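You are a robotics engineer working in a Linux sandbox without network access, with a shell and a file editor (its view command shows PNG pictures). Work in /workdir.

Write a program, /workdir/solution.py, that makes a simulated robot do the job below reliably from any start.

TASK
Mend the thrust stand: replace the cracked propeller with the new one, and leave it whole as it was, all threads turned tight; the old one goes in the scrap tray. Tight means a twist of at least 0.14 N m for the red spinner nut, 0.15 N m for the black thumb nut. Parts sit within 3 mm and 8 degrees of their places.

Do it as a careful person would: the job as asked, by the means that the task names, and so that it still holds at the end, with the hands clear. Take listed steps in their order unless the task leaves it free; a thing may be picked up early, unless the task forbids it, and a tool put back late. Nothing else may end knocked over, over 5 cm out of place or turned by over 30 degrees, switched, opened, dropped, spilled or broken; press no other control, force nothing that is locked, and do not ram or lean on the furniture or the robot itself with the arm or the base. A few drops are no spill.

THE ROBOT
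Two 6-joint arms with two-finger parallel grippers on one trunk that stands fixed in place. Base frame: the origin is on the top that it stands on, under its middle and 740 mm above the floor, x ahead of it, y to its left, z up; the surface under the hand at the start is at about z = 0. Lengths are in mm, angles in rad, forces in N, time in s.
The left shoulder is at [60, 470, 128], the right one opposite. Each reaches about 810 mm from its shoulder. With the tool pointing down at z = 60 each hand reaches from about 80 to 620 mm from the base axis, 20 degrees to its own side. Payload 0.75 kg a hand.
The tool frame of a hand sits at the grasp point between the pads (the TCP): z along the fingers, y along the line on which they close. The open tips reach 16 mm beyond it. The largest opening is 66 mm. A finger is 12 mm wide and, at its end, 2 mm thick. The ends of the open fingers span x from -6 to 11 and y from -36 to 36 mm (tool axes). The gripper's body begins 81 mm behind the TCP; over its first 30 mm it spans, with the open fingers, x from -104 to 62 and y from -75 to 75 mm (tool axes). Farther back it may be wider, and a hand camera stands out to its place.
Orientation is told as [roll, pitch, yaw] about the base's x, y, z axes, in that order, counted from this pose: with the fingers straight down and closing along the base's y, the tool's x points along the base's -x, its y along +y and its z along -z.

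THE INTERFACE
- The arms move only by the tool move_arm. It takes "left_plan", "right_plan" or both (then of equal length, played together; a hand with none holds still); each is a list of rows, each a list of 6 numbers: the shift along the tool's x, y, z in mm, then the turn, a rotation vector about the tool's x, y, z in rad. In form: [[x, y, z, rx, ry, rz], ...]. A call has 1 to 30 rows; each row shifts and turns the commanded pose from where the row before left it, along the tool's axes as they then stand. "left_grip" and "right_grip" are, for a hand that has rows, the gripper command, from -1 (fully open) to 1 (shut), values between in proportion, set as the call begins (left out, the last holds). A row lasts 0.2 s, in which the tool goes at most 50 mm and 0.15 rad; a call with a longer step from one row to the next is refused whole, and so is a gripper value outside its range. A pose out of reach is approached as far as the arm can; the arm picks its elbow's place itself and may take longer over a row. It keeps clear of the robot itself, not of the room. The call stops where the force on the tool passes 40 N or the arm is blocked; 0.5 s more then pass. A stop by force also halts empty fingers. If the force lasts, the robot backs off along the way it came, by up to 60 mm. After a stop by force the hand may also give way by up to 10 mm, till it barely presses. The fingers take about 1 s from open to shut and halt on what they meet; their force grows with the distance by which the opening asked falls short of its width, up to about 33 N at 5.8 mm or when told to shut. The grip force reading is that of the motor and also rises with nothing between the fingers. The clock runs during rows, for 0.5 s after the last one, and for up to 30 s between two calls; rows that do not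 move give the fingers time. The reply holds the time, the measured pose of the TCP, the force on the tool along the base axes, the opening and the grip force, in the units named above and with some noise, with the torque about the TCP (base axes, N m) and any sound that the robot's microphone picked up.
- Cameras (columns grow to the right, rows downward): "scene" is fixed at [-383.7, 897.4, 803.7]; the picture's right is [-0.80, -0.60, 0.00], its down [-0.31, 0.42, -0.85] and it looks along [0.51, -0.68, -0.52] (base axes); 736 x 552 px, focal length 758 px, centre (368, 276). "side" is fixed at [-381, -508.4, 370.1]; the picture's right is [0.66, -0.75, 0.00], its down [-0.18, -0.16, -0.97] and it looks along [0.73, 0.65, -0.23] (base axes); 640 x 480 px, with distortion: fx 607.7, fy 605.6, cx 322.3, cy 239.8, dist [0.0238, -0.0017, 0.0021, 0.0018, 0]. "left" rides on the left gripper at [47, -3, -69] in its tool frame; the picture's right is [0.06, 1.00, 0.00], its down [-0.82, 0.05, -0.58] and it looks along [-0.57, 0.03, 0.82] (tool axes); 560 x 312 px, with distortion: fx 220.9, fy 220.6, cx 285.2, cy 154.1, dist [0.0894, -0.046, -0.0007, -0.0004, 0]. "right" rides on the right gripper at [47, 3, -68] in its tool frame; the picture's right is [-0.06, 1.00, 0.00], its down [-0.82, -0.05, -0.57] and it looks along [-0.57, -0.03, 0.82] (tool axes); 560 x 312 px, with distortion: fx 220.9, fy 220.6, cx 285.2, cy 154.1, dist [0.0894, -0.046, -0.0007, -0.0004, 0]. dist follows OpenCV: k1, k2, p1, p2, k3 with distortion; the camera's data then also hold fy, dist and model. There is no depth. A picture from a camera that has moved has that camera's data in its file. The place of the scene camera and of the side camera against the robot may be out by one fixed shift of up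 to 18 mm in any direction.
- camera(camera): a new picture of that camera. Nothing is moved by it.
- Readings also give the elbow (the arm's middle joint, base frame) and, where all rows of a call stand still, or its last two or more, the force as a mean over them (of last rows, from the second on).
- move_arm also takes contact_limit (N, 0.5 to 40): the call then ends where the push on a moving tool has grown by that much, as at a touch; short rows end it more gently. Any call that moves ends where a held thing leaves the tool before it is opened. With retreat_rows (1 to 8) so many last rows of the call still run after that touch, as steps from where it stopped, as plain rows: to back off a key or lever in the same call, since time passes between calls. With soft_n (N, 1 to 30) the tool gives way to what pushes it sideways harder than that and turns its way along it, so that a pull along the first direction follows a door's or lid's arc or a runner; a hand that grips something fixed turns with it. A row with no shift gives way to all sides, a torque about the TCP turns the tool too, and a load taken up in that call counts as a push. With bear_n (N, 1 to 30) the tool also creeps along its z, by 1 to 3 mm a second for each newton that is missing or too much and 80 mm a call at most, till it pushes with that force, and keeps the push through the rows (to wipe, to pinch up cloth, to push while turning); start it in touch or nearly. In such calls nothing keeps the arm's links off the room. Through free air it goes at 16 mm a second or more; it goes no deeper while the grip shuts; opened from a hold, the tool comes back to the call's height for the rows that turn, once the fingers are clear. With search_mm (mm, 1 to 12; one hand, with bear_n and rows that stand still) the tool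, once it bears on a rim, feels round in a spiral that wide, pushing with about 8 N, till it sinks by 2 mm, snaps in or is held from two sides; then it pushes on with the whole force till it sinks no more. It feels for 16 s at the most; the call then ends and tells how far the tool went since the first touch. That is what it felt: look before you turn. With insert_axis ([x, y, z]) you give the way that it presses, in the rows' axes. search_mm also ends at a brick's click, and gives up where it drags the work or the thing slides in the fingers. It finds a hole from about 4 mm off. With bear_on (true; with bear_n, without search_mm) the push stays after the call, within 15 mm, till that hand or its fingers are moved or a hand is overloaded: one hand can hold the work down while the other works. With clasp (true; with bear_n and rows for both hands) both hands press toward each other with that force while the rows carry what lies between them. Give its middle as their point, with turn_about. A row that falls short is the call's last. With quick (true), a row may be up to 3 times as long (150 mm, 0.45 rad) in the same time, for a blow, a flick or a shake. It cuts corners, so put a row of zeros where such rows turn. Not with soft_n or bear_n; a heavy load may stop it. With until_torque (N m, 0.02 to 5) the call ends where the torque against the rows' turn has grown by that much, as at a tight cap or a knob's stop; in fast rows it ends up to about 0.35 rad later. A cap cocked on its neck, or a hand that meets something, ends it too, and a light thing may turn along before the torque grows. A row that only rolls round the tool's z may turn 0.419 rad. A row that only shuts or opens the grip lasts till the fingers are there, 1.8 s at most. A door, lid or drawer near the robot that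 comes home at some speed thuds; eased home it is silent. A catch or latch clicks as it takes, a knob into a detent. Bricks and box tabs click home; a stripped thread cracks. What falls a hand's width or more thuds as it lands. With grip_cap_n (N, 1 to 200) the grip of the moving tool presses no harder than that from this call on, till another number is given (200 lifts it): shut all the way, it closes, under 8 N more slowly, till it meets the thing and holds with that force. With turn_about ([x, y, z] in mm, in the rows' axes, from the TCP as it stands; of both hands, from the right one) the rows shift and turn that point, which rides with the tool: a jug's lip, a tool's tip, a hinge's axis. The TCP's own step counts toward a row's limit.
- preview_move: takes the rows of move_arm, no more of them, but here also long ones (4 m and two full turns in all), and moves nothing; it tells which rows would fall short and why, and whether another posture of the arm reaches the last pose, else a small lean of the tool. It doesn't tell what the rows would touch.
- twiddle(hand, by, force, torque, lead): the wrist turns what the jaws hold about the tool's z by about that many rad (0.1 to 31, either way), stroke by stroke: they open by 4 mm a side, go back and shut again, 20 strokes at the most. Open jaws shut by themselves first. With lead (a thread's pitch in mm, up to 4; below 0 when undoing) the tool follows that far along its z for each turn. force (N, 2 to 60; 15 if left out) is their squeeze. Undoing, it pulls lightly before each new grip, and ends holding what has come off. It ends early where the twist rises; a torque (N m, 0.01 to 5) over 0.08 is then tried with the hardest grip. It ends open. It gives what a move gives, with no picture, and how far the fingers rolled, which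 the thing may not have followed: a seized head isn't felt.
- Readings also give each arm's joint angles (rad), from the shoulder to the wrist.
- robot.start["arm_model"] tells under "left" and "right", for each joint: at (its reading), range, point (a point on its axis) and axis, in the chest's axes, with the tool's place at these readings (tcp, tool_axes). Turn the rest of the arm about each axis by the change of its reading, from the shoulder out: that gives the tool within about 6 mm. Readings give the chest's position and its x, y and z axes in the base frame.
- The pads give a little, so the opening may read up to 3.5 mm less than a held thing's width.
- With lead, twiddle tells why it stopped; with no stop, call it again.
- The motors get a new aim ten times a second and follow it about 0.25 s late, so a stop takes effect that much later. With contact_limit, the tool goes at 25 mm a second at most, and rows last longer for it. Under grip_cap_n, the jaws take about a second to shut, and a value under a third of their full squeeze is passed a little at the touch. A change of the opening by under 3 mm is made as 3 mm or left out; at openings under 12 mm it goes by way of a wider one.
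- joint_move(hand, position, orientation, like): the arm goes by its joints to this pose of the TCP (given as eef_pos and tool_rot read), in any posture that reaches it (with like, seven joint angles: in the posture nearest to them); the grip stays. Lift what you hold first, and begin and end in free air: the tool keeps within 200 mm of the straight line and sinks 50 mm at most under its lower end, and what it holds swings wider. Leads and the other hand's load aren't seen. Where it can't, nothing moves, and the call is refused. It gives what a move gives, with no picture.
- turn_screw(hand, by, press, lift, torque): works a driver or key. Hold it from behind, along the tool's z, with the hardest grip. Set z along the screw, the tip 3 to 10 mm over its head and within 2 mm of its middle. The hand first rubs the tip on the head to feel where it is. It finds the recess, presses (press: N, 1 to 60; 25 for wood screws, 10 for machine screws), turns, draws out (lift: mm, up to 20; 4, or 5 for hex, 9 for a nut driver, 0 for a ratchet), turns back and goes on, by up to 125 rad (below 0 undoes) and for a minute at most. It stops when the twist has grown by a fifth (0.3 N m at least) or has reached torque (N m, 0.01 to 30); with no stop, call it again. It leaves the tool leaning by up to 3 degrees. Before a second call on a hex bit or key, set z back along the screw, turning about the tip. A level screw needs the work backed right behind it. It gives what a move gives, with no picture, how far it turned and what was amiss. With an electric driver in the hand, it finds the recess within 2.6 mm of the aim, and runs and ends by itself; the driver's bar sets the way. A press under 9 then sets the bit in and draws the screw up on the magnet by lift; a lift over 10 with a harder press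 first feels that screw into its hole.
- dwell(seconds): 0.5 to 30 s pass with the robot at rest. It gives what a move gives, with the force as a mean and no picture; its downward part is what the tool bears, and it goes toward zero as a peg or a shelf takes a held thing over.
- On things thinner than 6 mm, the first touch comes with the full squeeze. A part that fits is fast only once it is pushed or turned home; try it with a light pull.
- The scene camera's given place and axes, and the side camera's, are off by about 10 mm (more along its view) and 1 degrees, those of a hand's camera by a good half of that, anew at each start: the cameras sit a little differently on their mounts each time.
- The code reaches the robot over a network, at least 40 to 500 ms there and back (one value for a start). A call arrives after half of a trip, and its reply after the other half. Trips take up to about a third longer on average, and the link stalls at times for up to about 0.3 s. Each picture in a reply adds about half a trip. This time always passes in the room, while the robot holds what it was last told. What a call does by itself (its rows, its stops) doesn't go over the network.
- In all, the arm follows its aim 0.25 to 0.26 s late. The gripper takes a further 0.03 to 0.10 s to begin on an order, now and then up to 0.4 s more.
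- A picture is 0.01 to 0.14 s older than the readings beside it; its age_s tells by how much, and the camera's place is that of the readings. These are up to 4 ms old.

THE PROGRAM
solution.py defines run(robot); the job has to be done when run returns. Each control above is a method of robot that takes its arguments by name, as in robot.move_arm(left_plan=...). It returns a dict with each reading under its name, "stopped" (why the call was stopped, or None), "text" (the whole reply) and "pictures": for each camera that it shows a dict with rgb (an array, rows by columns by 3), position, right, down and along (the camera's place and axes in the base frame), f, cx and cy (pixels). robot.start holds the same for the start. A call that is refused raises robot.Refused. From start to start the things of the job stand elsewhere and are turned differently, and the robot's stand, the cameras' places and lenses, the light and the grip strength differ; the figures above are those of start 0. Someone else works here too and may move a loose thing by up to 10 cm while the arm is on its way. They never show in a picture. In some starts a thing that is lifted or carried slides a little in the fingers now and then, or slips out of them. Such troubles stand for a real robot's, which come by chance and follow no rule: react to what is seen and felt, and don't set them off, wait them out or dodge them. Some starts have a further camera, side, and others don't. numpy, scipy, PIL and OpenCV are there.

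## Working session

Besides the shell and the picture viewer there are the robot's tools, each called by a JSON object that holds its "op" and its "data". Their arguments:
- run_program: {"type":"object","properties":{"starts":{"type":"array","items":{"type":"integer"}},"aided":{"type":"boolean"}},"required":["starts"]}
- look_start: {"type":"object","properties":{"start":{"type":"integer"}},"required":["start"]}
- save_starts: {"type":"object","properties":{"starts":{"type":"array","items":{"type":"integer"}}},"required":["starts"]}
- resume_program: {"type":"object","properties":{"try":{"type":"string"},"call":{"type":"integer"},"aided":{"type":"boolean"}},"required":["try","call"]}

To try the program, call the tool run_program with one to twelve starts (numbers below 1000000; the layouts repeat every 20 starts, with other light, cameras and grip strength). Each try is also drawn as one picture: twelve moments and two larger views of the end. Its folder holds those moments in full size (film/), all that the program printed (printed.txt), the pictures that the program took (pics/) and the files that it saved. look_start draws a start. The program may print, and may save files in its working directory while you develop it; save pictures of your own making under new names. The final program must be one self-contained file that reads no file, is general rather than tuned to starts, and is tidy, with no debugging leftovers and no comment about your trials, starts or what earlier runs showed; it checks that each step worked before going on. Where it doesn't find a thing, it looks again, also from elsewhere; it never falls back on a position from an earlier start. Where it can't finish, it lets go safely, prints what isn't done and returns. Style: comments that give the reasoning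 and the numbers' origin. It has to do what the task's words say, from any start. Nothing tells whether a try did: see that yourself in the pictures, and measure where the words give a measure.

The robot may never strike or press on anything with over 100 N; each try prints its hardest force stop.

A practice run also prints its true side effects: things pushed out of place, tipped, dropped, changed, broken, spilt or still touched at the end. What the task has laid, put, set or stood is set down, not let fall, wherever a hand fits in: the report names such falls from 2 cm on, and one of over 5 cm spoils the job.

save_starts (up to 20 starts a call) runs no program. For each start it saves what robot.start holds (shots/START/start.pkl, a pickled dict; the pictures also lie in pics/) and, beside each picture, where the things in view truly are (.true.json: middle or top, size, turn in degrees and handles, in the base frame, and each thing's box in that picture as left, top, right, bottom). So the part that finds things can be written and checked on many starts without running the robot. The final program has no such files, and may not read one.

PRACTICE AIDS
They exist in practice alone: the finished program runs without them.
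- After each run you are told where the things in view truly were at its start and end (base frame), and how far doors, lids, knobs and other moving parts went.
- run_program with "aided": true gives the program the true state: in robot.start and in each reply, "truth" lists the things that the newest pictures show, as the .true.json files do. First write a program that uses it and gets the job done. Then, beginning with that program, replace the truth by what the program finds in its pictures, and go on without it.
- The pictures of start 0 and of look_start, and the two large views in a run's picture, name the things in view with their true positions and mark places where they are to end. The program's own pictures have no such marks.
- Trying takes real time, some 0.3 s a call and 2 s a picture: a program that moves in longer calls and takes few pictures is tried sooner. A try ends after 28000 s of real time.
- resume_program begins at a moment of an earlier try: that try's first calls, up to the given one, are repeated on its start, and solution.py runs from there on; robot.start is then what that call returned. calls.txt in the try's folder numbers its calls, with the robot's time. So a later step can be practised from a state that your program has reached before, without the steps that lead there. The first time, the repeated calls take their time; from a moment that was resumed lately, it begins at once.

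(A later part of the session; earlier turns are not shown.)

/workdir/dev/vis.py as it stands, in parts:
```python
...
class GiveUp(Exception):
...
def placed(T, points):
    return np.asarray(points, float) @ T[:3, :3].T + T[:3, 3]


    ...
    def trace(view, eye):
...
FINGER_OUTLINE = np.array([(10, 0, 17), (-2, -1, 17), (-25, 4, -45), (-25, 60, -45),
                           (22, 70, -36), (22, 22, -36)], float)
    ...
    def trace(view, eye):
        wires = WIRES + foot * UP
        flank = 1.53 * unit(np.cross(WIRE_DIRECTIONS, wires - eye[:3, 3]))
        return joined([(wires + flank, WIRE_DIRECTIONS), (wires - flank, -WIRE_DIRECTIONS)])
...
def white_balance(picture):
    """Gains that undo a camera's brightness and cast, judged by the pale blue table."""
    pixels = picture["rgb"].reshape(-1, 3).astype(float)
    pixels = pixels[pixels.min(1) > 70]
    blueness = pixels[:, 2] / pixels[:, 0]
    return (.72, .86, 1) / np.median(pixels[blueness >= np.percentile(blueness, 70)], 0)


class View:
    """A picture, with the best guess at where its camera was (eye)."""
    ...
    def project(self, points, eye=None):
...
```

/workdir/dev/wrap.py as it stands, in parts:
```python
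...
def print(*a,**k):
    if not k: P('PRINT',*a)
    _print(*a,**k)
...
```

```bash
cd /workdir/runs; tail -25 017_start22/dbg.txt | cut -c1-220; echo; grep -v " turn " 017_start20/dbg.txt | cut -c1-230 | tail -75
```

```text
[39 45]    fix left [-1.43  2.95  2.14] [-1.72  1.63  1.73]
[39 45]    fix left [-0.59  0.73  0.39] [ 0.01 -0.05  0.25]
[39 45]    fix right [ 2.01 -3.41  2.28] [ 0.29  4.1  -2.23]
[39 45]    fix right [-0.57  0.2  -0.37] [ 0.57  0.12 -0.2 ]
[39 45] stand [268.5 -46.8   0.    0.    0.    0.3] guess [255. -35.]
[39 45] PRINT   File "solution.py", line 716, in look_round
    self.find(self.new)
    ~~~~~~~~~^^^^^^^^^^
  File "solution.py", line 1200, in g
    r=f(*a,**k)
  File "solution.py", line 812, in find
    self.travel(arm, viewpoint, None if arm.load else 66)
    ~~~~~~~~~~~^^^^^^^^^^^^^^^^^^^^^^^^^^^^^^^^^^^^^^^^^^
  File "solution.py", line 684, in travel
    arm.go(*[at_height(goal, height)] * int(goal[2, 3] < height - 3), goal, opening=opening)
    ~~~~~~^^^^^^^^^^^^^^^^^^^^^^^^^^^^^^^^^^^^^^^^^^^^^^^^^^^^^^^^^^^^^^^^^^^^^^^^^^^^^^^^^^
  File "solution.py", line 1200, in g
    r=f(*a,**k)
  File "solution.py", line 595, in go
    targets = [self.within_reach(moved(goal, -self.error(goal))) for goal in goals]
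               ~~~~~~~~~~~~~~~~~^^^^^^^^^^^^^^^^^^^^^^^^^^^^^^^^
  File "solution.py", line 538, in within_reach
    raise Setback("it is out of reach")
<run_path>.Setback: it is out of reach


[159 249]       go l [263.1 166.4 109.8  -0.2  -0.1 111.4] e [-0.1  0.  -8.5] [0.3 0.2 0.3] F [3.4, -6.0, -22.6] w 22.8 TRUE [265.0, 162.0] foot 79.0 yaw 155.0 tilt 0
[160 250]    comes_up False
[163 256]       go l [262.4 165.6 101.    0.    0.  135.1] e [ 0.   0.  -0.5] [ 0.1  0.2 -0.5] F [1.2, -2.3, 0.0] w 38.9 
[164 258]    closed left thumb nut 21.1 33.3 [-0.5  0.  21.4 -0.1  0.1 -0. ] TRUE [265.0, 162.0] foot 79.0 yaw 155.0 tilt 0
[166 262]       go l [263.1 165.8 110.3  -0.1  -0.1 111.8] e [-0.1 -0.1 -8.9] [0.1 0.  0.4] F [4.7, -6.6, -22.7] w 21.1 TRUE [265.0, 162.0] foot 80.0 yaw 133.0 tilt 0
[167 263]    comes_up False
[170 270]    closed left thumb nut 22.8 33.3 [ 0.4  0.  21.5 -0.3  0.3 -0. ] TRUE [265.0, 162.0] foot 80.0 yaw 133.0 tilt 0
[172 275]       go l [262.7 166.5 111.5  -0.1  -0.5 111.4] e [-1.   0.8  0.6] [0.1 0.1 0.4] F [-0.1, -0.2, -2.5] w 22.8 TRUE [264.0, 163.0] foot 90.0 yaw 110.0 tilt 2
[172 275]    comes_up True
[173 276]       go l [261.7 167.3 116.1   0.   -0.6 111.9] e [-1.1  1.6  1. ] [0.1 0.  0. ] F [0.6, 0.4, -2.0] w 22.8 TRUE [263.0, 165.0] foot 95.0 yaw 110.0 tilt 2
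[174 277]       go l [261.7 167.3 120.1   0.   -0.6 111.9] e [-0.8  1.2 -0.3] [ 0.3  0.2 -0.1] F [-0.2, 2.4, -1.4] w 22.8 TRUE [263.0, 164.0] foot 97.0 yaw 110.0 tilt 2
[174 277] == park left thumb nut
[174 277] spot left thumb nut [175. 315.]
[175 278]       go l [261.  168.5 153.    0.1  -1.  111.8] e [-0.3  0.3 -0.3] [0.3 0.  0.4] F [0.2, 0.1, -2.0] w 22.8 TRUE [263.0, 165.0] foot 130.0 yaw 111.0 tilt 2
[176 283]       go l [175.3 315.1 153.   -0.3  -0.3   0. ] e [-1.8 -0.4  2.1] [-0.8 -0.3 -0.1] F [1.2, -1.7, 0.9] w 22.8 TRUE [180.0, 311.0] foot 132.0 yaw -2.0 tilt 2
[178 285]       go l [175.3 315.1  49.5  -0.3  -0.3   0. ] e [ 0.8 -1.3  1.3] [-0.3 -0.  -0.2] F [-0.3, -0.9, 1.8] w 21.1 TRUE [181.0, 308.0] foot 29.0 yaw -26.0 tilt 1
[179 285]    hold left thumb nut [-0.   0.1 21.7 -0.3  0.   0. ] hits 56 share 0.75 world [-84.4 260.9  29.1  -0.3  -0.3  -0.9] TRUE [181.0, 308.0] foot 29.0 yaw -26.0 tilt 1
[180 286]       go l [175.  315.   37.7  -0.3  -0.    0. ] e [ 0.4 -0.5  0.5] [-0.3 -0.2  0.1] F [0.7, -0.4, 0.5] w 21.1 TRUE [179.0, 308.0] foot 16.0 yaw -26.0 tilt 1
[181 288]       go l [175.  315.   29.7  -0.3  -0.    0. ] e [ 0.1 -0.2  0.2] [ 0.1  0.3 -0. ] F [0.1, 0.3, 0.5] w 21.1 TRUE [179.0, 308.0] foot 8.0 yaw -26.0 tilt 1
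[182 289]       go l [175.  315.   25.7  -0.3  -0.    0. ] e [-0.2 -0.  -0. ] [-0.1 -0.   0. ] F [0.8, -1.0, 1.2] w 21.1 TRUE [179.0, 309.0] foot 4.0 yaw -26.0 tilt 1
[183 290]       go l [175.  315.   22.7  -0.3  -0.    0. ] e [-0.2  0.4  0.7] [-0.1 -0.   0. ] F [-0.6, 0.1, 0.5] w 21.1 TRUE [178.0, 309.0] foot 2.0 yaw -26.0 tilt 1
[184 291]       go l [175.  315.   19.7  -0.3  -0.    0. ] e [-0.2  0.4  2.1] [ 0.2  0.1 -0. ] F [-0.6, 2.2, 12.2] w 21.1 TRUE [178.0, 309.0] foot 0.0 yaw -26.0 tilt 1
[185 292]       go l [175.  315.   16.7  -0.3  -0.    0. ] e [0.1 0.3 4.9] [ 0.1  0.1 -0.1] F [-3.4, 7.0, 25.3] w 21.1 TRUE [178.0, 309.0] foot 0.0 yaw -26.0 tilt 0
[187 295]       go l [173.7 317.   55.4   0.2   0.3  -0.1] e [-1.2  2.5 -1.6] [ 0.3  0.2 -0.3] F [-0.6, 0.3, -2.2] w 39.1 
[188 296]       go l [172.5 319.5 123.    0.5   0.5  -0.4] e [-0.6  0.7 -0.7] [ 0.  -0.1 -0. ] F [-0.1, 0.0, -1.8] w 39.1 
[189 297]       go l [155.1 315.3 123.    0.    0.    0. ] e [1.2 0.2 1.3] [-0.2 -0.2  0.1] F [2.5, -0.9, 0.8] w 66.0 
[190 297]    measure [171.9 314.4  -0.5  -0.    0.   -0.1] hits 121 share 0.97 True
[190 297]    measure [116.3 409.9   0.4  -0.   -0.   -0.1] hits 7 share 0.08 False
[190 297]    measure [124.2 418.6  -0.1   0.    0.   -0.1] hits 8 share 0.06 False
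[190 297] found left thumb nut [171.9 314.4  -0.5   0.    0.   -0.1] TRUE [178.0, 309.0] foot 0.0 yaw -26.0 tilt 0
[190 297] ######## step 2 guard
[192 300]       go l [155.2 314.6 153.   -0.3  -0.    0. ] e [-0.6  1.6 -2.5] [ 0.4  0.1 -0. ] F [0.2, -0.8, -1.8] w 40.1 
[192 300] == take_off guard
[193 304]       go l [263.7  53.6 170.    0.    0.    0.6] e [ 2.8  0.1 -6.7] [1.  0.4 0. ] F [-1.5, 4.4, -1.2] w 40.1 
[194 304]    fix left [-0.47 -0.43 -0.65] [ 0.12 -0.17  0.48]
[194 304]    standfit hits 361 share 0.52
[195 305]       go l [263.7  53.6 148.    0.    0.    0.6] e [-0.4 -3.2 -0.2] [-0.   0.1  0.2] F [1.6, -4.2, 0.3] w 40.1 
[196 305]    fix left [-0.18 -0.09 -0.26] [-0.06 -0.1  -0.18]
[196 305]    standfit hits 370 share 0.55
[197 306]       go l [263.7  53.6 136.    0.    0.    0.6] e [-0.9 -1.2  2.6] [ 0.  -0.2 -0.2] F [1.2, -3.5, -0.2] w 40.1 
[198 308]       go l [263.7  53.6 127.    0.    0.    0.6] e [-0.7 -0.6 -0.6] [ 0.  -0.1 -0.3] F [-0.4, 0.0, 1.3] w 40.1 
[199 309]       go l [263.7  53.6 120.    0.    0.    0.6] e [-0.3 -0.3 -0.1] [-0.2  0.  -0. ] F [1.0, -0.8, 0.1] w 40.1 
[200 310]    closed guard 25.2 32.8 [-0.6  0.  84.4  0.1 -0.1  0. ] TRUE [265.0, 50.0] foot 35.0 yaw -90.0 tilt 0
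[201 312]       go l [263.2  54.  126.    0.1   0.1   0.7] e [-0.9  0.7 -4.6] [0.3 0.2 0. ] F [0.7, -1.3, -4.5] w 25.2 TRUE [264.0, 51.0] foot 36.0 yaw -90.0 tilt 0
[202 313]       go l [263.2  54.  132.6   0.1   0.1   0.7] e [-1.   0.3 -5.5] [0.5 0.3 0. ] F [-0.9, -2.3, -4.5] w 25.2 TRUE [264.0, 51.0] foot 42.0 yaw -90.0 tilt 1
[203 314]       go l [263.2  54.  139.2   0.1   0.1   0.7] e [-0.7  0.2 -6.3] [ 0.6  0.3 -0. ] F [-0.4, -3.9, -4.6] w 25.2 TRUE [264.0, 51.0] foot 47.0 yaw -90.0 tilt 1
[204 316]       go l [263.2  54.  145.9   0.1   0.1   0.7] e [-1.6  2.3 -5.4] [0.9 0.6 0.1] F [-0.1, -0.4, -3.5] w 25.2 TRUE [264.0, 54.0] foot 53.0 yaw -90.0 tilt 1
[204 316] == park guard
[204 316] spot guard [ 70. 215.]
[205 317]       go l [261.6  56.3 192.    1.    0.7   0.8] e [-0.8  2.1 -5.1] [1.  0.5 0.2] F [-0.6, 1.0, -4.5] w 25.2 TRUE [262.0, 56.0] foot 96.0 yaw -89.0 tilt 2
[206 320]       go l [ 69.5 214.8 192.    0.1   0.1   0. ] e [ 0.7  0.1 -0.7] [-0.5 -0.9  0.3] F [0.3, -2.6, -1.8] w 25.2 TRUE [75.0, 205.0] foot 98.0 yaw -90.0 tilt 3
[207 320] spot guard [ 60. 145.]
[208 322]       go l [ 59.5 144.8 192.    0.1   0.1   0. ] e [ 0.1  3.6 -2.7] [ 0.3 -0.5  0.1] F [-0.7, 3.2, -3.4] w 25.2 TRUE [63.0, 140.0] foot 99.0 yaw -91.0 tilt 2
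[209 322] PRINT Traceback (most recent call last):
  File "solution.py", line 1261, in run
    _run(RB)
    ~~~~^^^^
  File "solution.py", line 1168, in run
    job.move(part, deliver)
    ~~~~~~~~^^^^^^^^^^^^^^^
  File "solution.py", line 1200, in g
    r=f(*a,**k)
  File "solution.py", line 1138, in move
    return deliver(part)
  File "solution.py", line 1200, in g
    r=f(*a,**k)
  File "solution.py", line 877, in park
    self.choose_spot(part)
    ~~~~~~~~~~~~~~~~^^^^^^
  File "solution.py", line 1200, in g
    r=f(*a,**k)
  File "solution.py", line 870, in choose_spot
    raise GiveUp(f"there is no room to put the {part.name} down")
<run_path>.GiveUp: there is no room to put the guard down
```

```bash
cd /workdir/runs; tail -45 017_start21/dbg.txt | cut -c1-220; ls 017_start21/pics | tail -8; cat ../dev/mont.py; cat ../dev/t1.py | head -40
```

```text
[197 374]       go r [314.3 -99.2 170.    0.    0.   -0.1] e [ 1.1 -1.4 -3.6] [-0.7  0.2 -0.2] F [-1.3, -3.2, -0.9] w 41.0 
[198 374]    fix right [-0.59  0.82 -0.39] [ 0.03 -0.32 -0.24]
[198 374]    standfit hits 440 share 0.61
[199 376]       go r [314.3 -99.2 148.    0.    0.   -0.1] e [2.5 3.2 0.5] [-0.3 -0.1 -0.2] F [0.2, 0.1, 1.5] w 41.0 
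[200 376]    fix right [-0.03  0.05  0.12] [0.03 0.   0.08]
[200 376]    standfit hits 403 share 0.59
[201 378]       go r [314.3 -99.2 136.    0.    0.   -0.1] e [0.5 2.5 1.3] [-0.1  0.2  0.5] F [2.3, 3.3, -0.2] w 41.0 
[202 380]       go r [314.3 -99.2 127.    0.    0.   -0.1] e [-0.   0.9 -0.8] [ 0.2 -0.  -0.1] F [2.2, 3.7, -0.3] w 41.0 
[203 382]       go r [314.3 -99.2 120.    0.    0.   -0.1] e [-0.1 -0.5  0.1] [ 0.  -0.3 -0. ] F [1.1, 0.2, 1.5] w 41.0 
[204 383]    closed guard 25.1 32.0 [-0.2  0.  85.  -0.1  0.2 -0. ] TRUE [315.0, -101.0] foot 35.0 yaw -90.0 tilt 0
[205 385]       go r [313.7 -99.9 126.7  -0.1  -0.2  -0.2] e [-0.8 -0.4 -5.7] [-0.1  0.1 -0. ] F [2.1, 3.9, -6.0] w 25.2 TRUE [314.0, -101.0] foot 36.0 yaw -90.0 tilt 0
[206 386]       go r [313.7 -99.9 133.3  -0.1  -0.2  -0.2] e [-0.6 -0.4 -5.9] [-0.3  0.3  0.1] F [1.2, 2.5, -5.2] w 25.1 TRUE [314.0, -101.0] foot 41.0 yaw -90.0 tilt 0
[207 388]       go r [313.7 -99.9 139.9  -0.1  -0.2  -0.2] e [-1.   0.  -6.5] [-0.5  0.4  0.1] F [1.5, 3.0, -6.2] w 25.1 TRUE [314.0, -101.0] foot 47.0 yaw -90.0 tilt 1
[208 390]       go r [313.7 -99.9 146.5  -0.1  -0.2  -0.2] e [-2.2 -1.6 -6.6] [-0.7  0.6 -0.1] F [-0.8, 0.2, -3.7] w 25.1 TRUE [312.0, -103.0] foot 53.0 yaw -90.0 tilt 1
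[208 390] == park guard
[208 390] spot guard [  70. -215.]
[209 392]       go r [ 311.5 -101.4  192.    -0.8    0.4   -0.3] e [-0.3 -1.1 -5.7] [-1.   0.6 -0.1] F [-0.6, 0.3, -4.3] w 25.1 TRUE [311.0, -105.0] foot 96.0 yaw -91.0 tilt 2
[210 395]       go r [  69.5 -214.9  192.    -0.1   -0.2   -0. ] e [ 3.5 -1.3 -0.6] [ 0.5 -0.8 -0.1] F [0.7, 1.9, -1.1] w 25.1 TRUE [77.0, -211.0] foot 98.0 yaw -90.0 tilt 3
[211 395] spot guard [  55. -145.]
[212 398]       go r [  54.5 -144.9  192.    -0.1   -0.2   -0. ] e [-0.4 -1.2 -3.7] [-0.4 -0.5 -0. ] F [-0.2, -2.9, -3.5] w 25.1 TRUE [57.0, -142.0] foot 97.0 yaw -90.0 tilt 2
[213 398] spot guard [  45. -250.]
[214 400]       go r [  54.1 -146.1  192.    -0.4   -0.8   -0.1] e [ 0.6  0.1 -0.2] [-0.1 -0.2 -0. ] F [0.6, 0.4, -3.7] w 25.1 TRUE [58.0, -142.0] foot 100.0 yaw -90.0 tilt 2
[215 402]       go r [  44.5 -249.9  192.    -0.1   -0.2   -0. ] e [-0.9 -0.3  0.7] [ 0.6 -0.5 -0.1] F [-0.3, 2.7, -1.2] w 25.1 TRUE [48.0, -243.0] foot 98.0 yaw -90.0 tilt 3
[216 402] PRINT Traceback (most recent call last):
  File "solution.py", line 1261, in run
    _run(RB)
    ~~~~^^^^
  File "solution.py", line 1168, in run
    job.move(part, deliver)
    ~~~~~~~~^^^^^^^^^^^^^^^
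  File "solution.py", line 1200, in g
    r=f(*a,**k)
  File "solution.py", line 1138, in move
    return deliver(part)
  File "solution.py", line 1200, in g
    r=f(*a,**k)
  File "solution.py", line 877, in park
    self.choose_spot(part)
    ~~~~~~~~~~~~~~~~^^^^^^
  File "solution.py", line 1200, in g
    r=f(*a,**k)
  File "solution.py", line 870, in choose_spot
    raise GiveUp(f"there is no room to put the {part.name} down")
<run_path>.GiveUp: there is no room to put the guard down

240_right.json
240_right.png
251_right.json
251_right.png
254_right.json
254_right.png
257_right.json
257_right.png
import sys
from PIL import Image, ImageDraw
def mont(files,out,cols=3,scale=1):
    ims=[Image.open(f).convert('RGB') for f in files]
    w,h=ims[0].size; w=int(w*scale);h=int(h*scale)
    im=Image.new('RGB',(w*cols,h*((len(ims)+cols-1)//cols)))
    for j,i in enumerate(ims):
        i=i.resize((w,h),Image.LANCZOS); ImageDraw.Draw(i).text((3,3),files[j].split('/')[-1],fill=(0,255,0))
        im.paste(i,((j%cols)*w,(j//cols)*h))
    im.save(out)
if __name__=='__main__':
    mont(sys.argv[3:],'/tmp/m.png',int(sys.argv[1]),float(sys.argv[2]))
from vis import *
import pickle,json,time
np.set_printoptions(precision=2,suppress=True,linewidth=170)
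L={r:pickle.load(open(f'../runs/0{r:02d}_start24/log.pkl','rb'))[0] for r in (9,10,11)}
G={h:white_balance({'rgb':cv2.imread(f'../runs/009_start24/pics/000_{h}.png')[...,::-1]}) for h in('left','right')}
def mk(l):
    v=View(l['p'],G[l['h']]);v.eye=l['T'];v.opening=l['w']
    for sg in(1,-1): cv2.fillPoly(v.hidden,[np.int32(v.project((FINGER_OUTLINE+(0,v.opening/2,0))*(1,sg,1),l['mount']))],1)
    return v
def sh(T): return np.r_[T[:3,3],np.degrees(Rotation.from_matrix(T[:3,:3]).as_euler('xyz'))]
def draw(v,edges,T,k=1):
    im=cv2.resize(v.picture['rgb'],None,fx=k,fy=k,interpolation=cv2.INTER_CUBIC);im[cv2.resize(v.hidden,None,fx=k,fy=k)>0]//=2
    for e in edges:
        for u in v.project(placed(T,e.trace(v,inv(T)@v.eye)[0])): cv2.circle(im,tuple((((u+.5)*k-.5)*8).round().clip(-1e5,1e5).astype(int)),4,(0,255,0),-1,cv2.LINE_AA,3)
    return im
def sheet(ims,cols=3,out='/tmp/m.png'):
    ims=list(ims)
    while len(ims)%cols: ims.append(ims[0]*0)
    cv2.imwrite(out,np.vstack([np.hstack(ims[i:i+cols]) for i in range(0,len(ims),cols)])[...,::-1])
if __name__=='__main__':
  print({h:1/g for h,g in G.items()});ims=[]
  for r,i,kind,p in[(9,14,NUT,(400,-200,0)),(10,9,NUT,(400,-200,0)),(10,9,SPINNER,(400,-270,0)),(10,9,WASHER,(380,-330,0)),(10,22,WASHER,(380,-330,0)),(10,22,NEW_PROPELLER,(315,-275,18)),(9,0,NEW_PROPELLER,(315,-275,18)),(9,37,GUARD,(110,-210,0)),(9,0,GUARD,(315,0,35)),(10,20,TRAY,(297,233,0)),(10,21,TRAY,(297,233,0)),(9,55,OLD_PROPELLER,(315,0,50))]:
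    v=mk(L[r][i]);t=time.time();C=likely_places([v],kind,upright(np.add(p,(31,-22,0))),130);print(r,i,kind.colour,round(time.time()-t,2))
    F=[fit([v],kind.edges,c,(5,5,3,.01,.01,.1 if kind.period else 1e-4)) for c in C]
    for c,f in zip(C,F): print('    ',sh(c)[[0,1,5]],sh(f.pose),round(f.hits),round(f.share,2))
    if F: ims.append(draw(v,kind.edges,max(F,key=lambda f:f.hits).pose))
  sheet(ims)
```

```bash
cd /workdir/runs; python ../dev/mont.py 3 1 $(ls 017_start21/pics/*.png | tail -4) $(ls 017_start20/pics/*.png | tail -2); grep -n "comes_up\|turn " -B1 017_start21/dbg.txt | cut -c1-200 | head -40; cat 017_start21/calls.txt | sed -n 48,62p
```

```text
53-[54 84]    closed right thumb nut 21.9 32.7 [ 0.2  0.  22.2 -0.  -0.3  0. ] TRUE [315.0, -212.0] foot 74.0 yaw -90.0 tilt 0
54:[55 88]    turn -5.9 twist -0.05 w 21.7 [ 314.8 -212.2   97.1   -0.3    0.3 -145.3] [1.6, 1.0, -0.7] TRUE [315.0, -212.0] foot 75.0 yaw -115.0 tilt 0
55-[56 89]       go r [ 314.8 -212.2  106.1   -0.3    0.3 -145.3] e [-0.2 -0.  -8.5] [-0.1  0.1  0.1] F [5.9, 5.6, -21.1] w 21.4 TRUE [315.0, -212.0] foot 75.0 yaw -118.0 tilt 0
56:[57 90]    comes_up False
--
60-[63 102]    closed right thumb nut 22.8 32.5 [ 0.6  0.  20.5 -0.2  0.   0. ] TRUE [315.0, -212.0] foot 75.0 yaw -119.0 tilt 0
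61:[64 106]    turn -5.9 twist -0.05 w 22.8 [ 314.5 -212.4   96.3   -0.1   -0.2 -145.6] [1.8, 1.4, -2.5] TRUE [315.0, -212.0] foot 76.0 yaw -142.0 tilt 0
62-[65 107]       go r [ 314.5 -212.4  105.3   -0.1   -0.2 -145.6] e [-0.2 -0.2 -8.1] [-0.1  0.2  0.3] F [4.5, 4.5, -24.6] w 22.8 TRUE [315.0, -212.0] foot 76.0 yaw -142.0 tilt 0
63:[66 109]    comes_up False
64-[69 116]    closed right thumb nut 21.3 32.1 [-0.3  0.  21.7 -0.3 -0.   0. ] TRUE [315.0, -212.0] foot 76.0 yaw -141.0 tilt 0
65:[70 120]    turn -5.9 twist -0.06 w 21.2 [ 315.  -212.    98.8   -0.2   -0.2 -145.1] [0.3, 1.8, 0.4] TRUE [315.0, -212.0] foot 77.0 yaw -166.0 tilt 0
66-[71 122]       go r [ 315.  -212.   107.8   -0.2   -0.2 -145.1] e [-0.1 -0.  -8.6] [-0.1  0.1 -0.1] F [4.9, 5.3, -20.5] w 21.2 TRUE [315.0, -212.0] foot 77.0 yaw -166.0 tilt 0
67:[72 123]    comes_up False
68-[75 131]    closed right thumb nut 22.9 31.8 [-0.1  0.  22.8 -0.5  0.2 -0. ] TRUE [315.0, -212.0] foot 77.0 yaw -166.0 tilt 0
69:[76 135]    turn -5.9 twist -0.05 w 22.9 [ 314.9 -212.1  100.9   -0.4   -0.4 -145.3] [0.4, 1.4, -5.0] TRUE [315.0, -212.0] foot 78.0 yaw 171.0 tilt 0
70-[77 136]       go r [ 314.9 -212.1  109.9   -0.4   -0.4 -145.3] e [ 0.  -0.  -8.6] [-0.1  0.1 -0. ] F [4.7, 6.7, -24.2] w 22.9 TRUE [315.0, -212.0] foot 78.0 yaw 172.0 tilt 0
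71:[78 138]    comes_up False
--
75-[84 149]    closed right thumb nut 21.2 32.8 [ 0.7  0.  22.   0.   0.1  0. ] TRUE [315.0, -212.0] foot 78.0 yaw 171.0 tilt 0
76:[85 153]    turn -5.9 twist -0.03 w 21.2 [ 314.4 -212.3  101.1   -0.1   -0.2 -145.3] [1.6, 1.5, -0.5] TRUE [315.0, -212.0] foot 79.0 yaw 148.0 tilt 0
77-[86 155]       go r [ 314.4 -212.3  110.1   -0.1   -0.2 -145.3] e [-0.6 -0.3 -7.6] [-0.3  0.2 -0.1] F [6.3, 6.7, -26.6] w 21.2 TRUE [315.0, -212.0] foot 79.0 yaw 148.0 tilt 0
78:[87 156]    comes_up False
--
80-[91 165]    closed right thumb nut 22.8 32.3 [-0.   0.  23.1  0.1 -0.   0. ] TRUE [315.0, -212.0] foot 79.0 yaw 148.0 tilt 0
81:[92 169]    turn -5.9 twist -0.05 w 22.8 [ 315.  -211.8  102.7    0.     0.  -145. ] [1.5, 1.3, -3.5] TRUE [315.0, -212.0] foot 80.0 yaw 125.0 tilt 0
82-[93 171]       go r [ 315.  -211.8  111.7    0.     0.  -145. ] e [ 0.  -0.1 -8.7] [-0.  0. -0.] F [6.6, 5.7, -24.3] w 22.8 TRUE [315.0, -212.0] foot 80.0 yaw 125.0 tilt 0
83:[94 172]    comes_up False
--
85-[98 181]    closed right thumb nut 21.2 32.2 [ 0.   0.  22.7  0.  -0.1 -0. ] TRUE [315.0, -212.0] foot 80.0 yaw 125.0 tilt 0
86:[99 185]    turn -5.9 twist -0.01 w 21.2 [ 314.9 -212.1  104.    -0.1   -0.1 -145.6] [2.3, 1.1, -1.0] TRUE [315.0, -212.0] foot 81.0 yaw 102.0 tilt 1
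87-[100 186]       go r [ 314.9 -212.1  113.    -0.1   -0.1 -145.6] e [-0.7 -1.5  0.1] [-0.6  0.1  0.1] F [0.4, 0.3, -2.3] w 21.2 TRUE [314.0, -214.0] foot 90.0 yaw 102.0 tilt 1
88:[100 186]    comes_up True
--
123-[131 236]    closed left thumb nut 22.4 32.0 [-0.5  0.  20.   0.  -0.1  0. ] TRUE [315.0, 12.0] foot 74.0 yaw -90.0 tilt 0
124:[132 241]    turn -5.9 twist -0.05 w 22.3 [314.8  12.5  95.   -0.   -0.  104. ] [1.2, -1.5, -1.3] TRUE [315.0, 12.0] foot 75.0 yaw -112.0 tilt 0
125-[133 242]       go l [314.8  12.5 104.   -0.   -0.  104. ] e [ 0.1  0.  -8.9] [0.1 0.1 0.2] F [1.2, -1.8, -20.5] w 22.3 TRUE [315.0, 12.0] foot 75.0 yaw -112.0 tilt 0
126:[134 243]    comes_up False
--
129-[139 253]    closed left thumb nut 21.7 32.6 [-0.6  0.  21.6 -0.3 -0.1  0. ] TRUE [315.0, 12.0] foot 75.0 yaw -112.0 tilt 0
130:[140 257]    turn -5.9 twist -0.06 w 21.4 [315.   12.8  97.1  -0.4   0.1 104.3] [2.2, -3.0, -0.5] TRUE [315.0, 12.0] foot 76.0 yaw -138.0 tilt 0
48 74.2 s move_arm
49 75.6 s move_arm
50 77.3 s move_arm
51 79.4 s move_arm
52 80.6 s move_arm
53 81.9 s move_arm
54 83.6 s move_arm
55 87.7 s move_arm
56 89.2 s move_arm
57 90.5 s move_arm
58 92.3 s move_arm
59 96.4 s move_arm
60 97.7 s move_arm
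61 98.9 s move_arm
62 100.2 s move_arm
```

View /tmp/m.png

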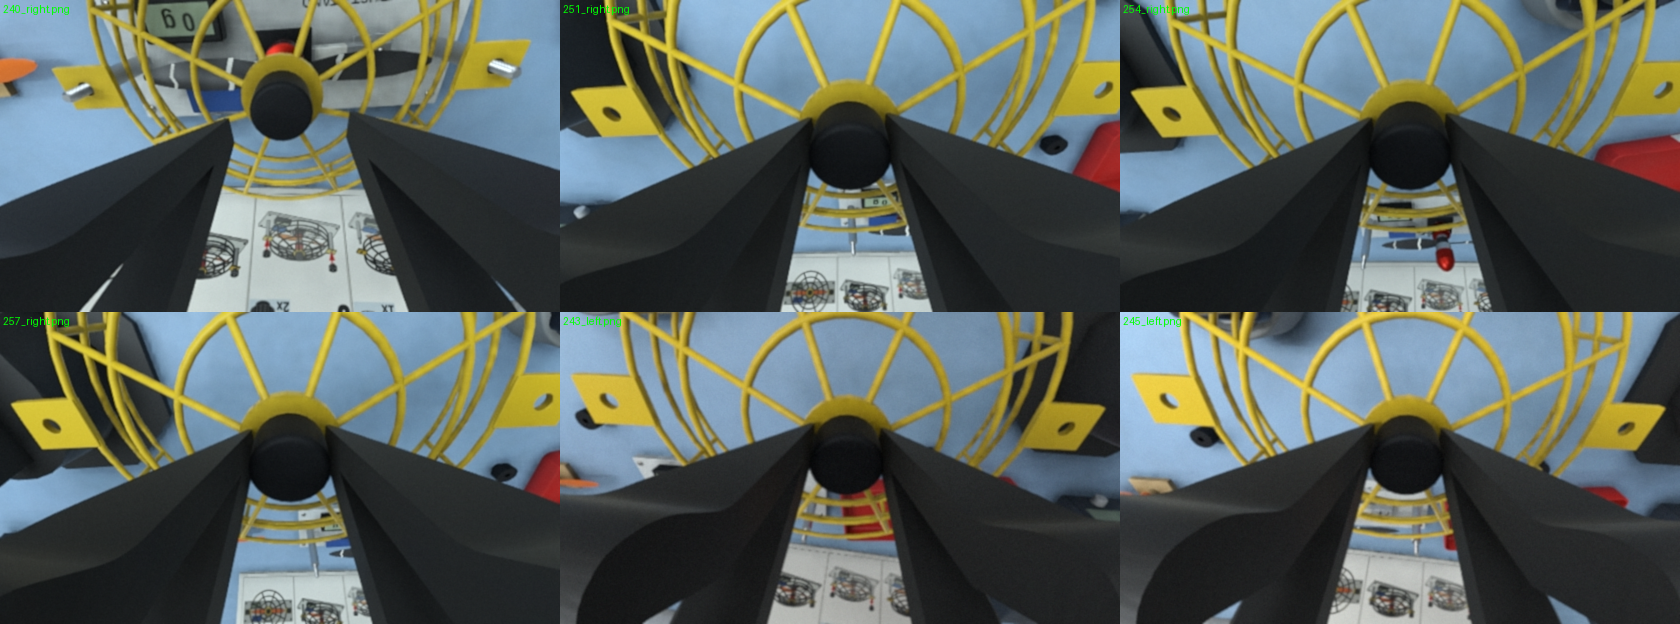

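```bash
cd /workdir/dev; export OMP_NUM_THREADS=1 OPENBLAS_NUM_THREADS=1; cat > u.py <<'EOF'
"helpers for new-style logs"
from vis import *
import pickle,json,time,sys
np.set_printoptions(precision=2,suppress=True,linewidth=170)
def load(run): return {l['n']:l for l in pickle.load(open(f'/workdir/runs/{run}/log.pkl','rb'))}
def mk(l):
    p=dict(l['p']);p['rgb']=cv2.imdecode(p['rgb'],1)
    v=View(p,l['gains']);v.eye=l['T'];v.opening=l['w'];v.reading=l['read']
    for sg in(1,-1): cv2.fillPoly(v.hidden,[np.int32(v.project((FINGER_OUTLINE+(0,v.opening/2,0))*(1,sg,1),l['mount']))],1)
    return v
def sh(T): return np.r_[T[:3,3],np.degrees(Rotation.from_matrix(T[:3,:3]).as_euler('xyz'))]
def draw(v,edges,T,k=1):
    im=cv2.resize(v.picture['rgb'],None,fx=k,fy=k,interpolation=cv2.INTER_CUBIC);im[cv2.resize(v.hidden,None,fx=k,fy=k)>0]//=2
    for e in edges:
        for u in v.project(placed(T,e.trace(v,inv(T)@v.eye)[0])): cv2.circle(im,tuple((((u+.5)*k-.5)*8).round().clip(-1e5,1e5).astype(int)),4,(0,255,0),-1,cv2.LINE_AA,3)
    return im
def sheet(ims,cols=3,out='/tmp/m.png'):
    ims=list(ims)
    while len(ims)%cols: ims.append(ims[0]*0)
    cv2.imwrite(out,np.vstack([np.hstack(ims[i:i+cols]) for i in range(0,len(ims),cols)])[...,::-1])
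EOF
python - <<'EOF'
from u import *
L=load('017_start22');print([(n,l['h']) for n,l in L.items()])
ims=[]
for n,l in L.items():
    if n<32 and l['w']>60:
        v=mk(l);im=v.picture['rgb'].copy();im[v.colours['orange']>.3]=(255,0,255);ims.append(im)
sheet(ims)
EOF
```

```text
[(3, 'left'), (5, 'left'), (7, 'left'), (8, 'left'), (10, 'left'), (12, 'left'), (14, 'left'), (18, 'right'), (20, 'right'), (22, 'right'), (23, 'right'), (25, 'right'), (27, 'right'), (29, 'right'), (32, 'left'), (34, 'left'), (37, 'right'), (39, 'right')]
```

View /tmp/m.png

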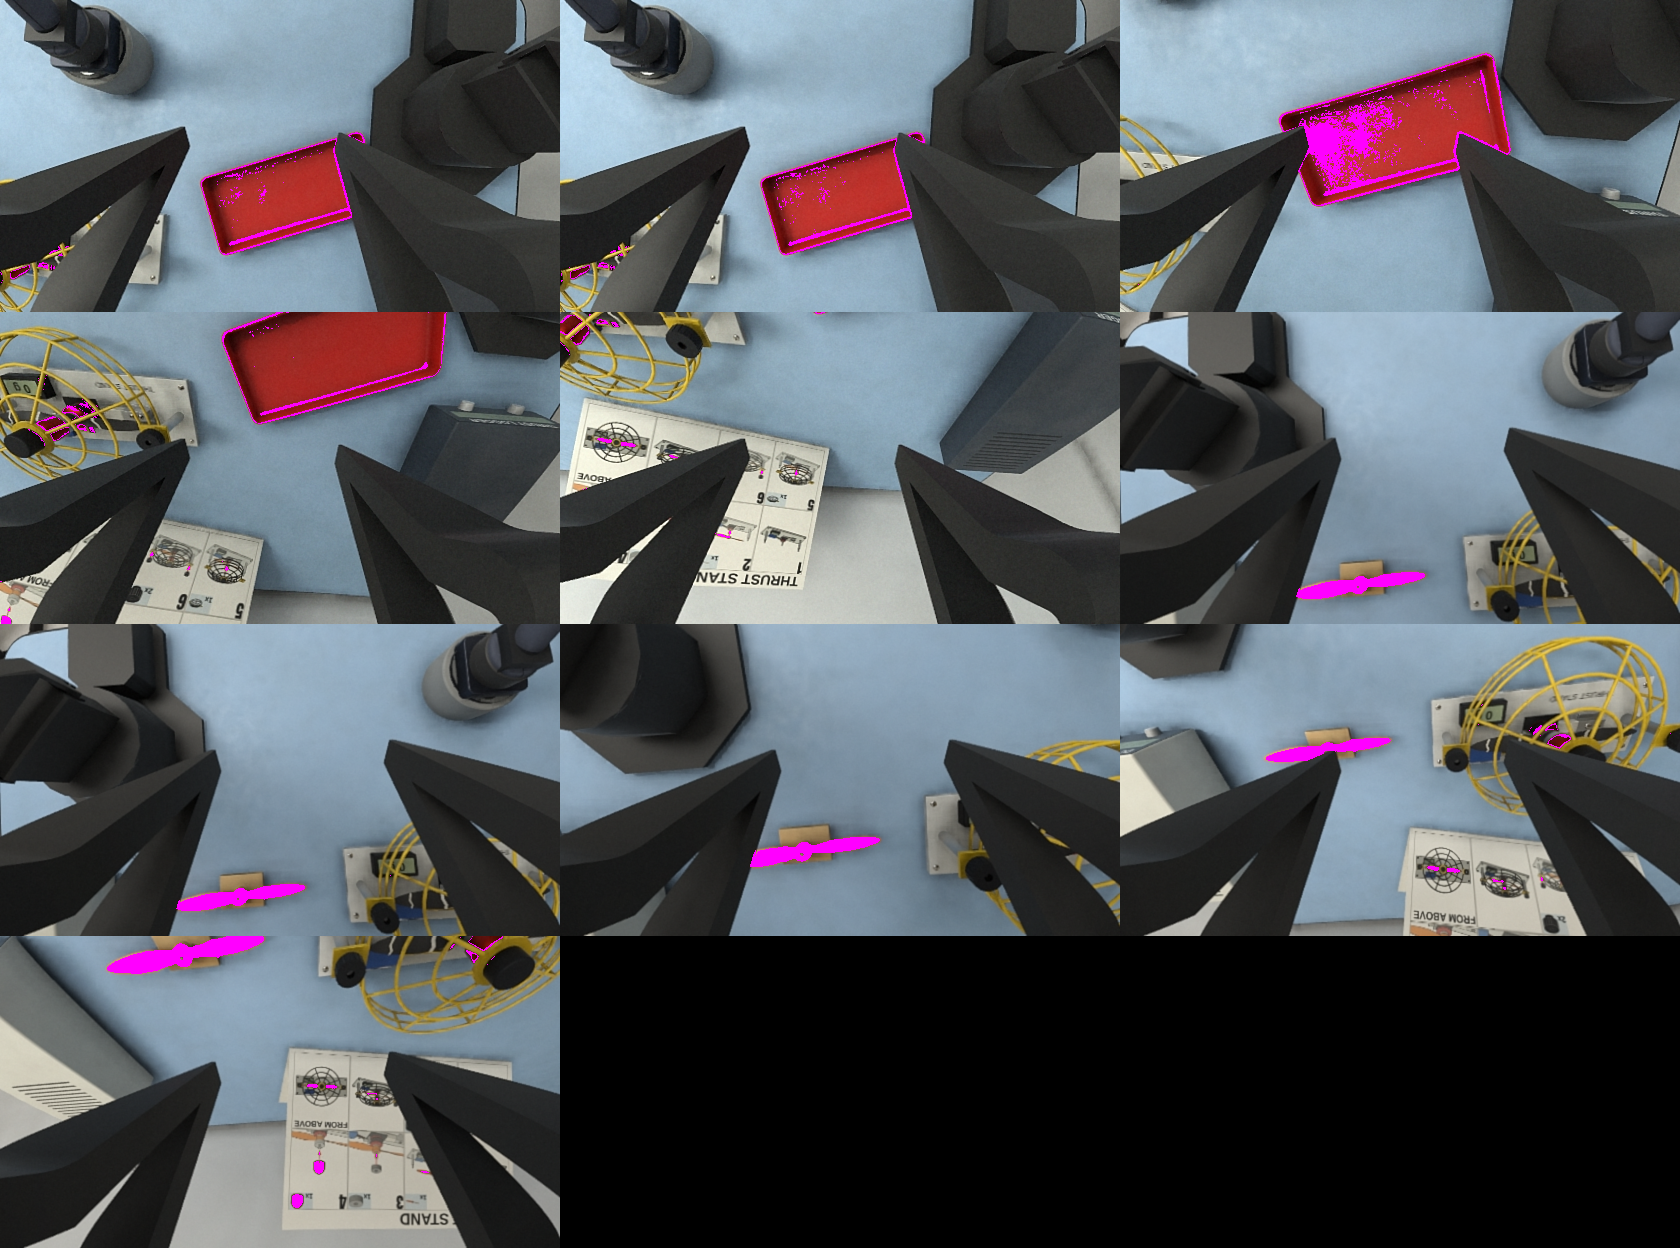

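```bash
cd /workdir/dev; export OMP_NUM_THREADS=1 OPENBLAS_NUM_THREADS=1; python - <<'EOF'
from u import *
for run in ['017_start20','017_start21','017_start22']:
    L=load(run)
    for n in (10,12,25,27):
        v=mk(L[n]);r,g,b=v.layers[...,:3].transpose(2,0,1);m=(r-b>.4*(r+.1))&(g<.68*r);m=cv2.erode(np.uint8(m),np.ones((3,3)))>0
        print(run,n,m.sum(),'g/r',np.percentile((g/r)[m],[5,50,95]),'(g-b)/r',np.percentile(((g-b)/r)[m],[5,50,95]))
import glob
for s in range(20):
    S=pickle.load(open(f'../shots/{s}/start.pkl','rb'));o=''
    for c in('left','right'):
        p=S['pictures'][c];v=View(p,white_balance(p));r,g,b=v.layers[...,:3].transpose(2,0,1);m=(r-b>.4*(r+.1))&(g<.68*r);m=cv2.erode(np.uint8(m),np.ones((4,4)))>0
        x=((g-b)/(r+1e-3))[m]
        o+=f' {c} {np.histogram(x,np.arange(-.15,.55,.05))[0]}'
    print(s,o)
EOF
```

```text
017_start20 10 13353 g/r [0.17 0.25 0.31] (g-b)/r [0.   0.02 0.03]
017_start20 12 15973 g/r [0.18 0.24 0.3 ] (g-b)/r [0.   0.02 0.03]
017_start20 25 1440 g/r [0.48 0.52 0.56] (g-b)/r [0.21 0.26 0.29]
017_start20 27 1399 g/r [0.16 0.51 0.6 ] (g-b)/r [0.02 0.24 0.29]
017_start21 10 15891 g/r [0.18 0.28 0.34] (g-b)/r [0.   0.01 0.02]
017_start21 12 17149 g/r [0.16 0.26 0.31] (g-b)/r [0.   0.02 0.02]
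017_start21 25 967 g/r [0.49 0.52 0.61] (g-b)/r [0.19 0.28 0.31]
017_start21 27 1525 g/r [0.2  0.5  0.59] (g-b)/r [-0.03  0.22  0.3 ]
017_start22 10 19395 g/r [0.17 0.28 0.33] (g-b)/r [0.01 0.02 0.04]
017_start22 12 18213 g/r [0.16 0.25 0.29] (g-b)/r [0.01 0.03 0.04]
017_start22 25 1301 g/r [0.49 0.52 0.63] (g-b)/r [0.19 0.28 0.31]
017_start22 27 1132 g/r [0.18 0.53 0.62] (g-b)/r [0.05 0.25 0.3 ]
0  left [   0    0   67 3265    0    0   10    2    0    0    0    0    0] right [   0    0  198 3008   83   16   38  375  784  229    8    0    0]
1  left [   0    0  174 7980   43    9    0   12  170   72    0    0    0] right [  0   0  75 314   2   0   2   0   0   0   0   0   0]
2  left [   0    0   65 4041   34    6    3   11  311    4    0    0    0] right [  0   0  10 215  45   8  80 399 813 160   0   0   0]
3  left [  0   0  23 752   2   0   0   0   0   0   0   0   0] right [  0   6  31 118  43  10   5 394 924  71   2   0   0]
4  left [   0    0   75 9684   51   15    6   12   54    0    0    0    0] right [   0    0  808 5644   33    3   82  137  296  120    1    0    0]
5  left [    0     1    40 14372   333     3     3    11    90    12     0     0     0] right [   0   11  594 3642   30    7   58  491  846  298    3    0    0]
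6  left [    0     4   843 12201   157     8     0     0     0     0     0     0     0] right [   0    2  663 2125    2    3   37  506  864  192    0    0    0]
7  left [    0     0   502 10748    38    10     2     0     0     0     0     0     0] right [   0    0  740 3607   21    6  191  241  649   31    0    0    0]
8  left [   0    0  165 3713   23    1    1    3    0    0    0    0    0] right [   0    4  350 1738   32    8   41  469  837  190    2    0    0]
9  left [    0     0   110 11165     0     0     0     0     0     0     0     0     0] right [  0   7 429 698   9   0  64 432 604 293  25   0   0]
10  left [   0    0   32 1866   40    6   10   12  200    8    0    0    0] right [  0   0  27 261   0   0  12 301 921 241  17   0   0]
11  left [   0    0  184 2128   55    5    6    1    0    0    0    0    0] right [  0   0  11 271  21  11 309 322 828  35   3   0   0]
12  left [    0     0  1122 15564    14     3     1    67   465     7     0     0     0] right [   0    0  514 1529    5    2   25  418   39    7    0    0    0]
13  left [    0     0   202 14588    25    11     4     2    10     0     0     0     0] right [   0    0  289 1168   10    7   10  351  743  247    3    0    0]
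14  left [   0    0   41 6613   25    4    4   24  335   21    0    0    0] right [  0   0   4 315  22   8  52 382 671 251   1   0   0]
15  left [0 0 0 0 0 0 0 0 0 0 0 0 0] right [ 0  0  9 91  0  0  1  0  0  0  0  0  0]
16  left [   0    0   38 4690   31    4    4   35  486    8    0    0    0] right [  0   0  12 266  13   4   2  39 498 142   3   0   0]
17  left [   0    0   16 6426   95   12    4    3    0    0    0    0    0] right [   0    0  390 2679   49    1    6  221  265  312    3    0    0]
18  left [0 0 0 0 0 0 0 0 0 0 0 0 0] right [  0   0  87  53  14   4   8  72 336 396   0   0   0]
19  left [    0     0   649 10365    68    16     7     2     1     0     0     0     0] right [   0    0  653 2447   25    7   58  435  875   77    0    0    0]<stdin>:6: RuntimeWarning: divide by zero encountered in divide
<stdin>:6: RuntimeWarning: invalid value encountered in divide
```

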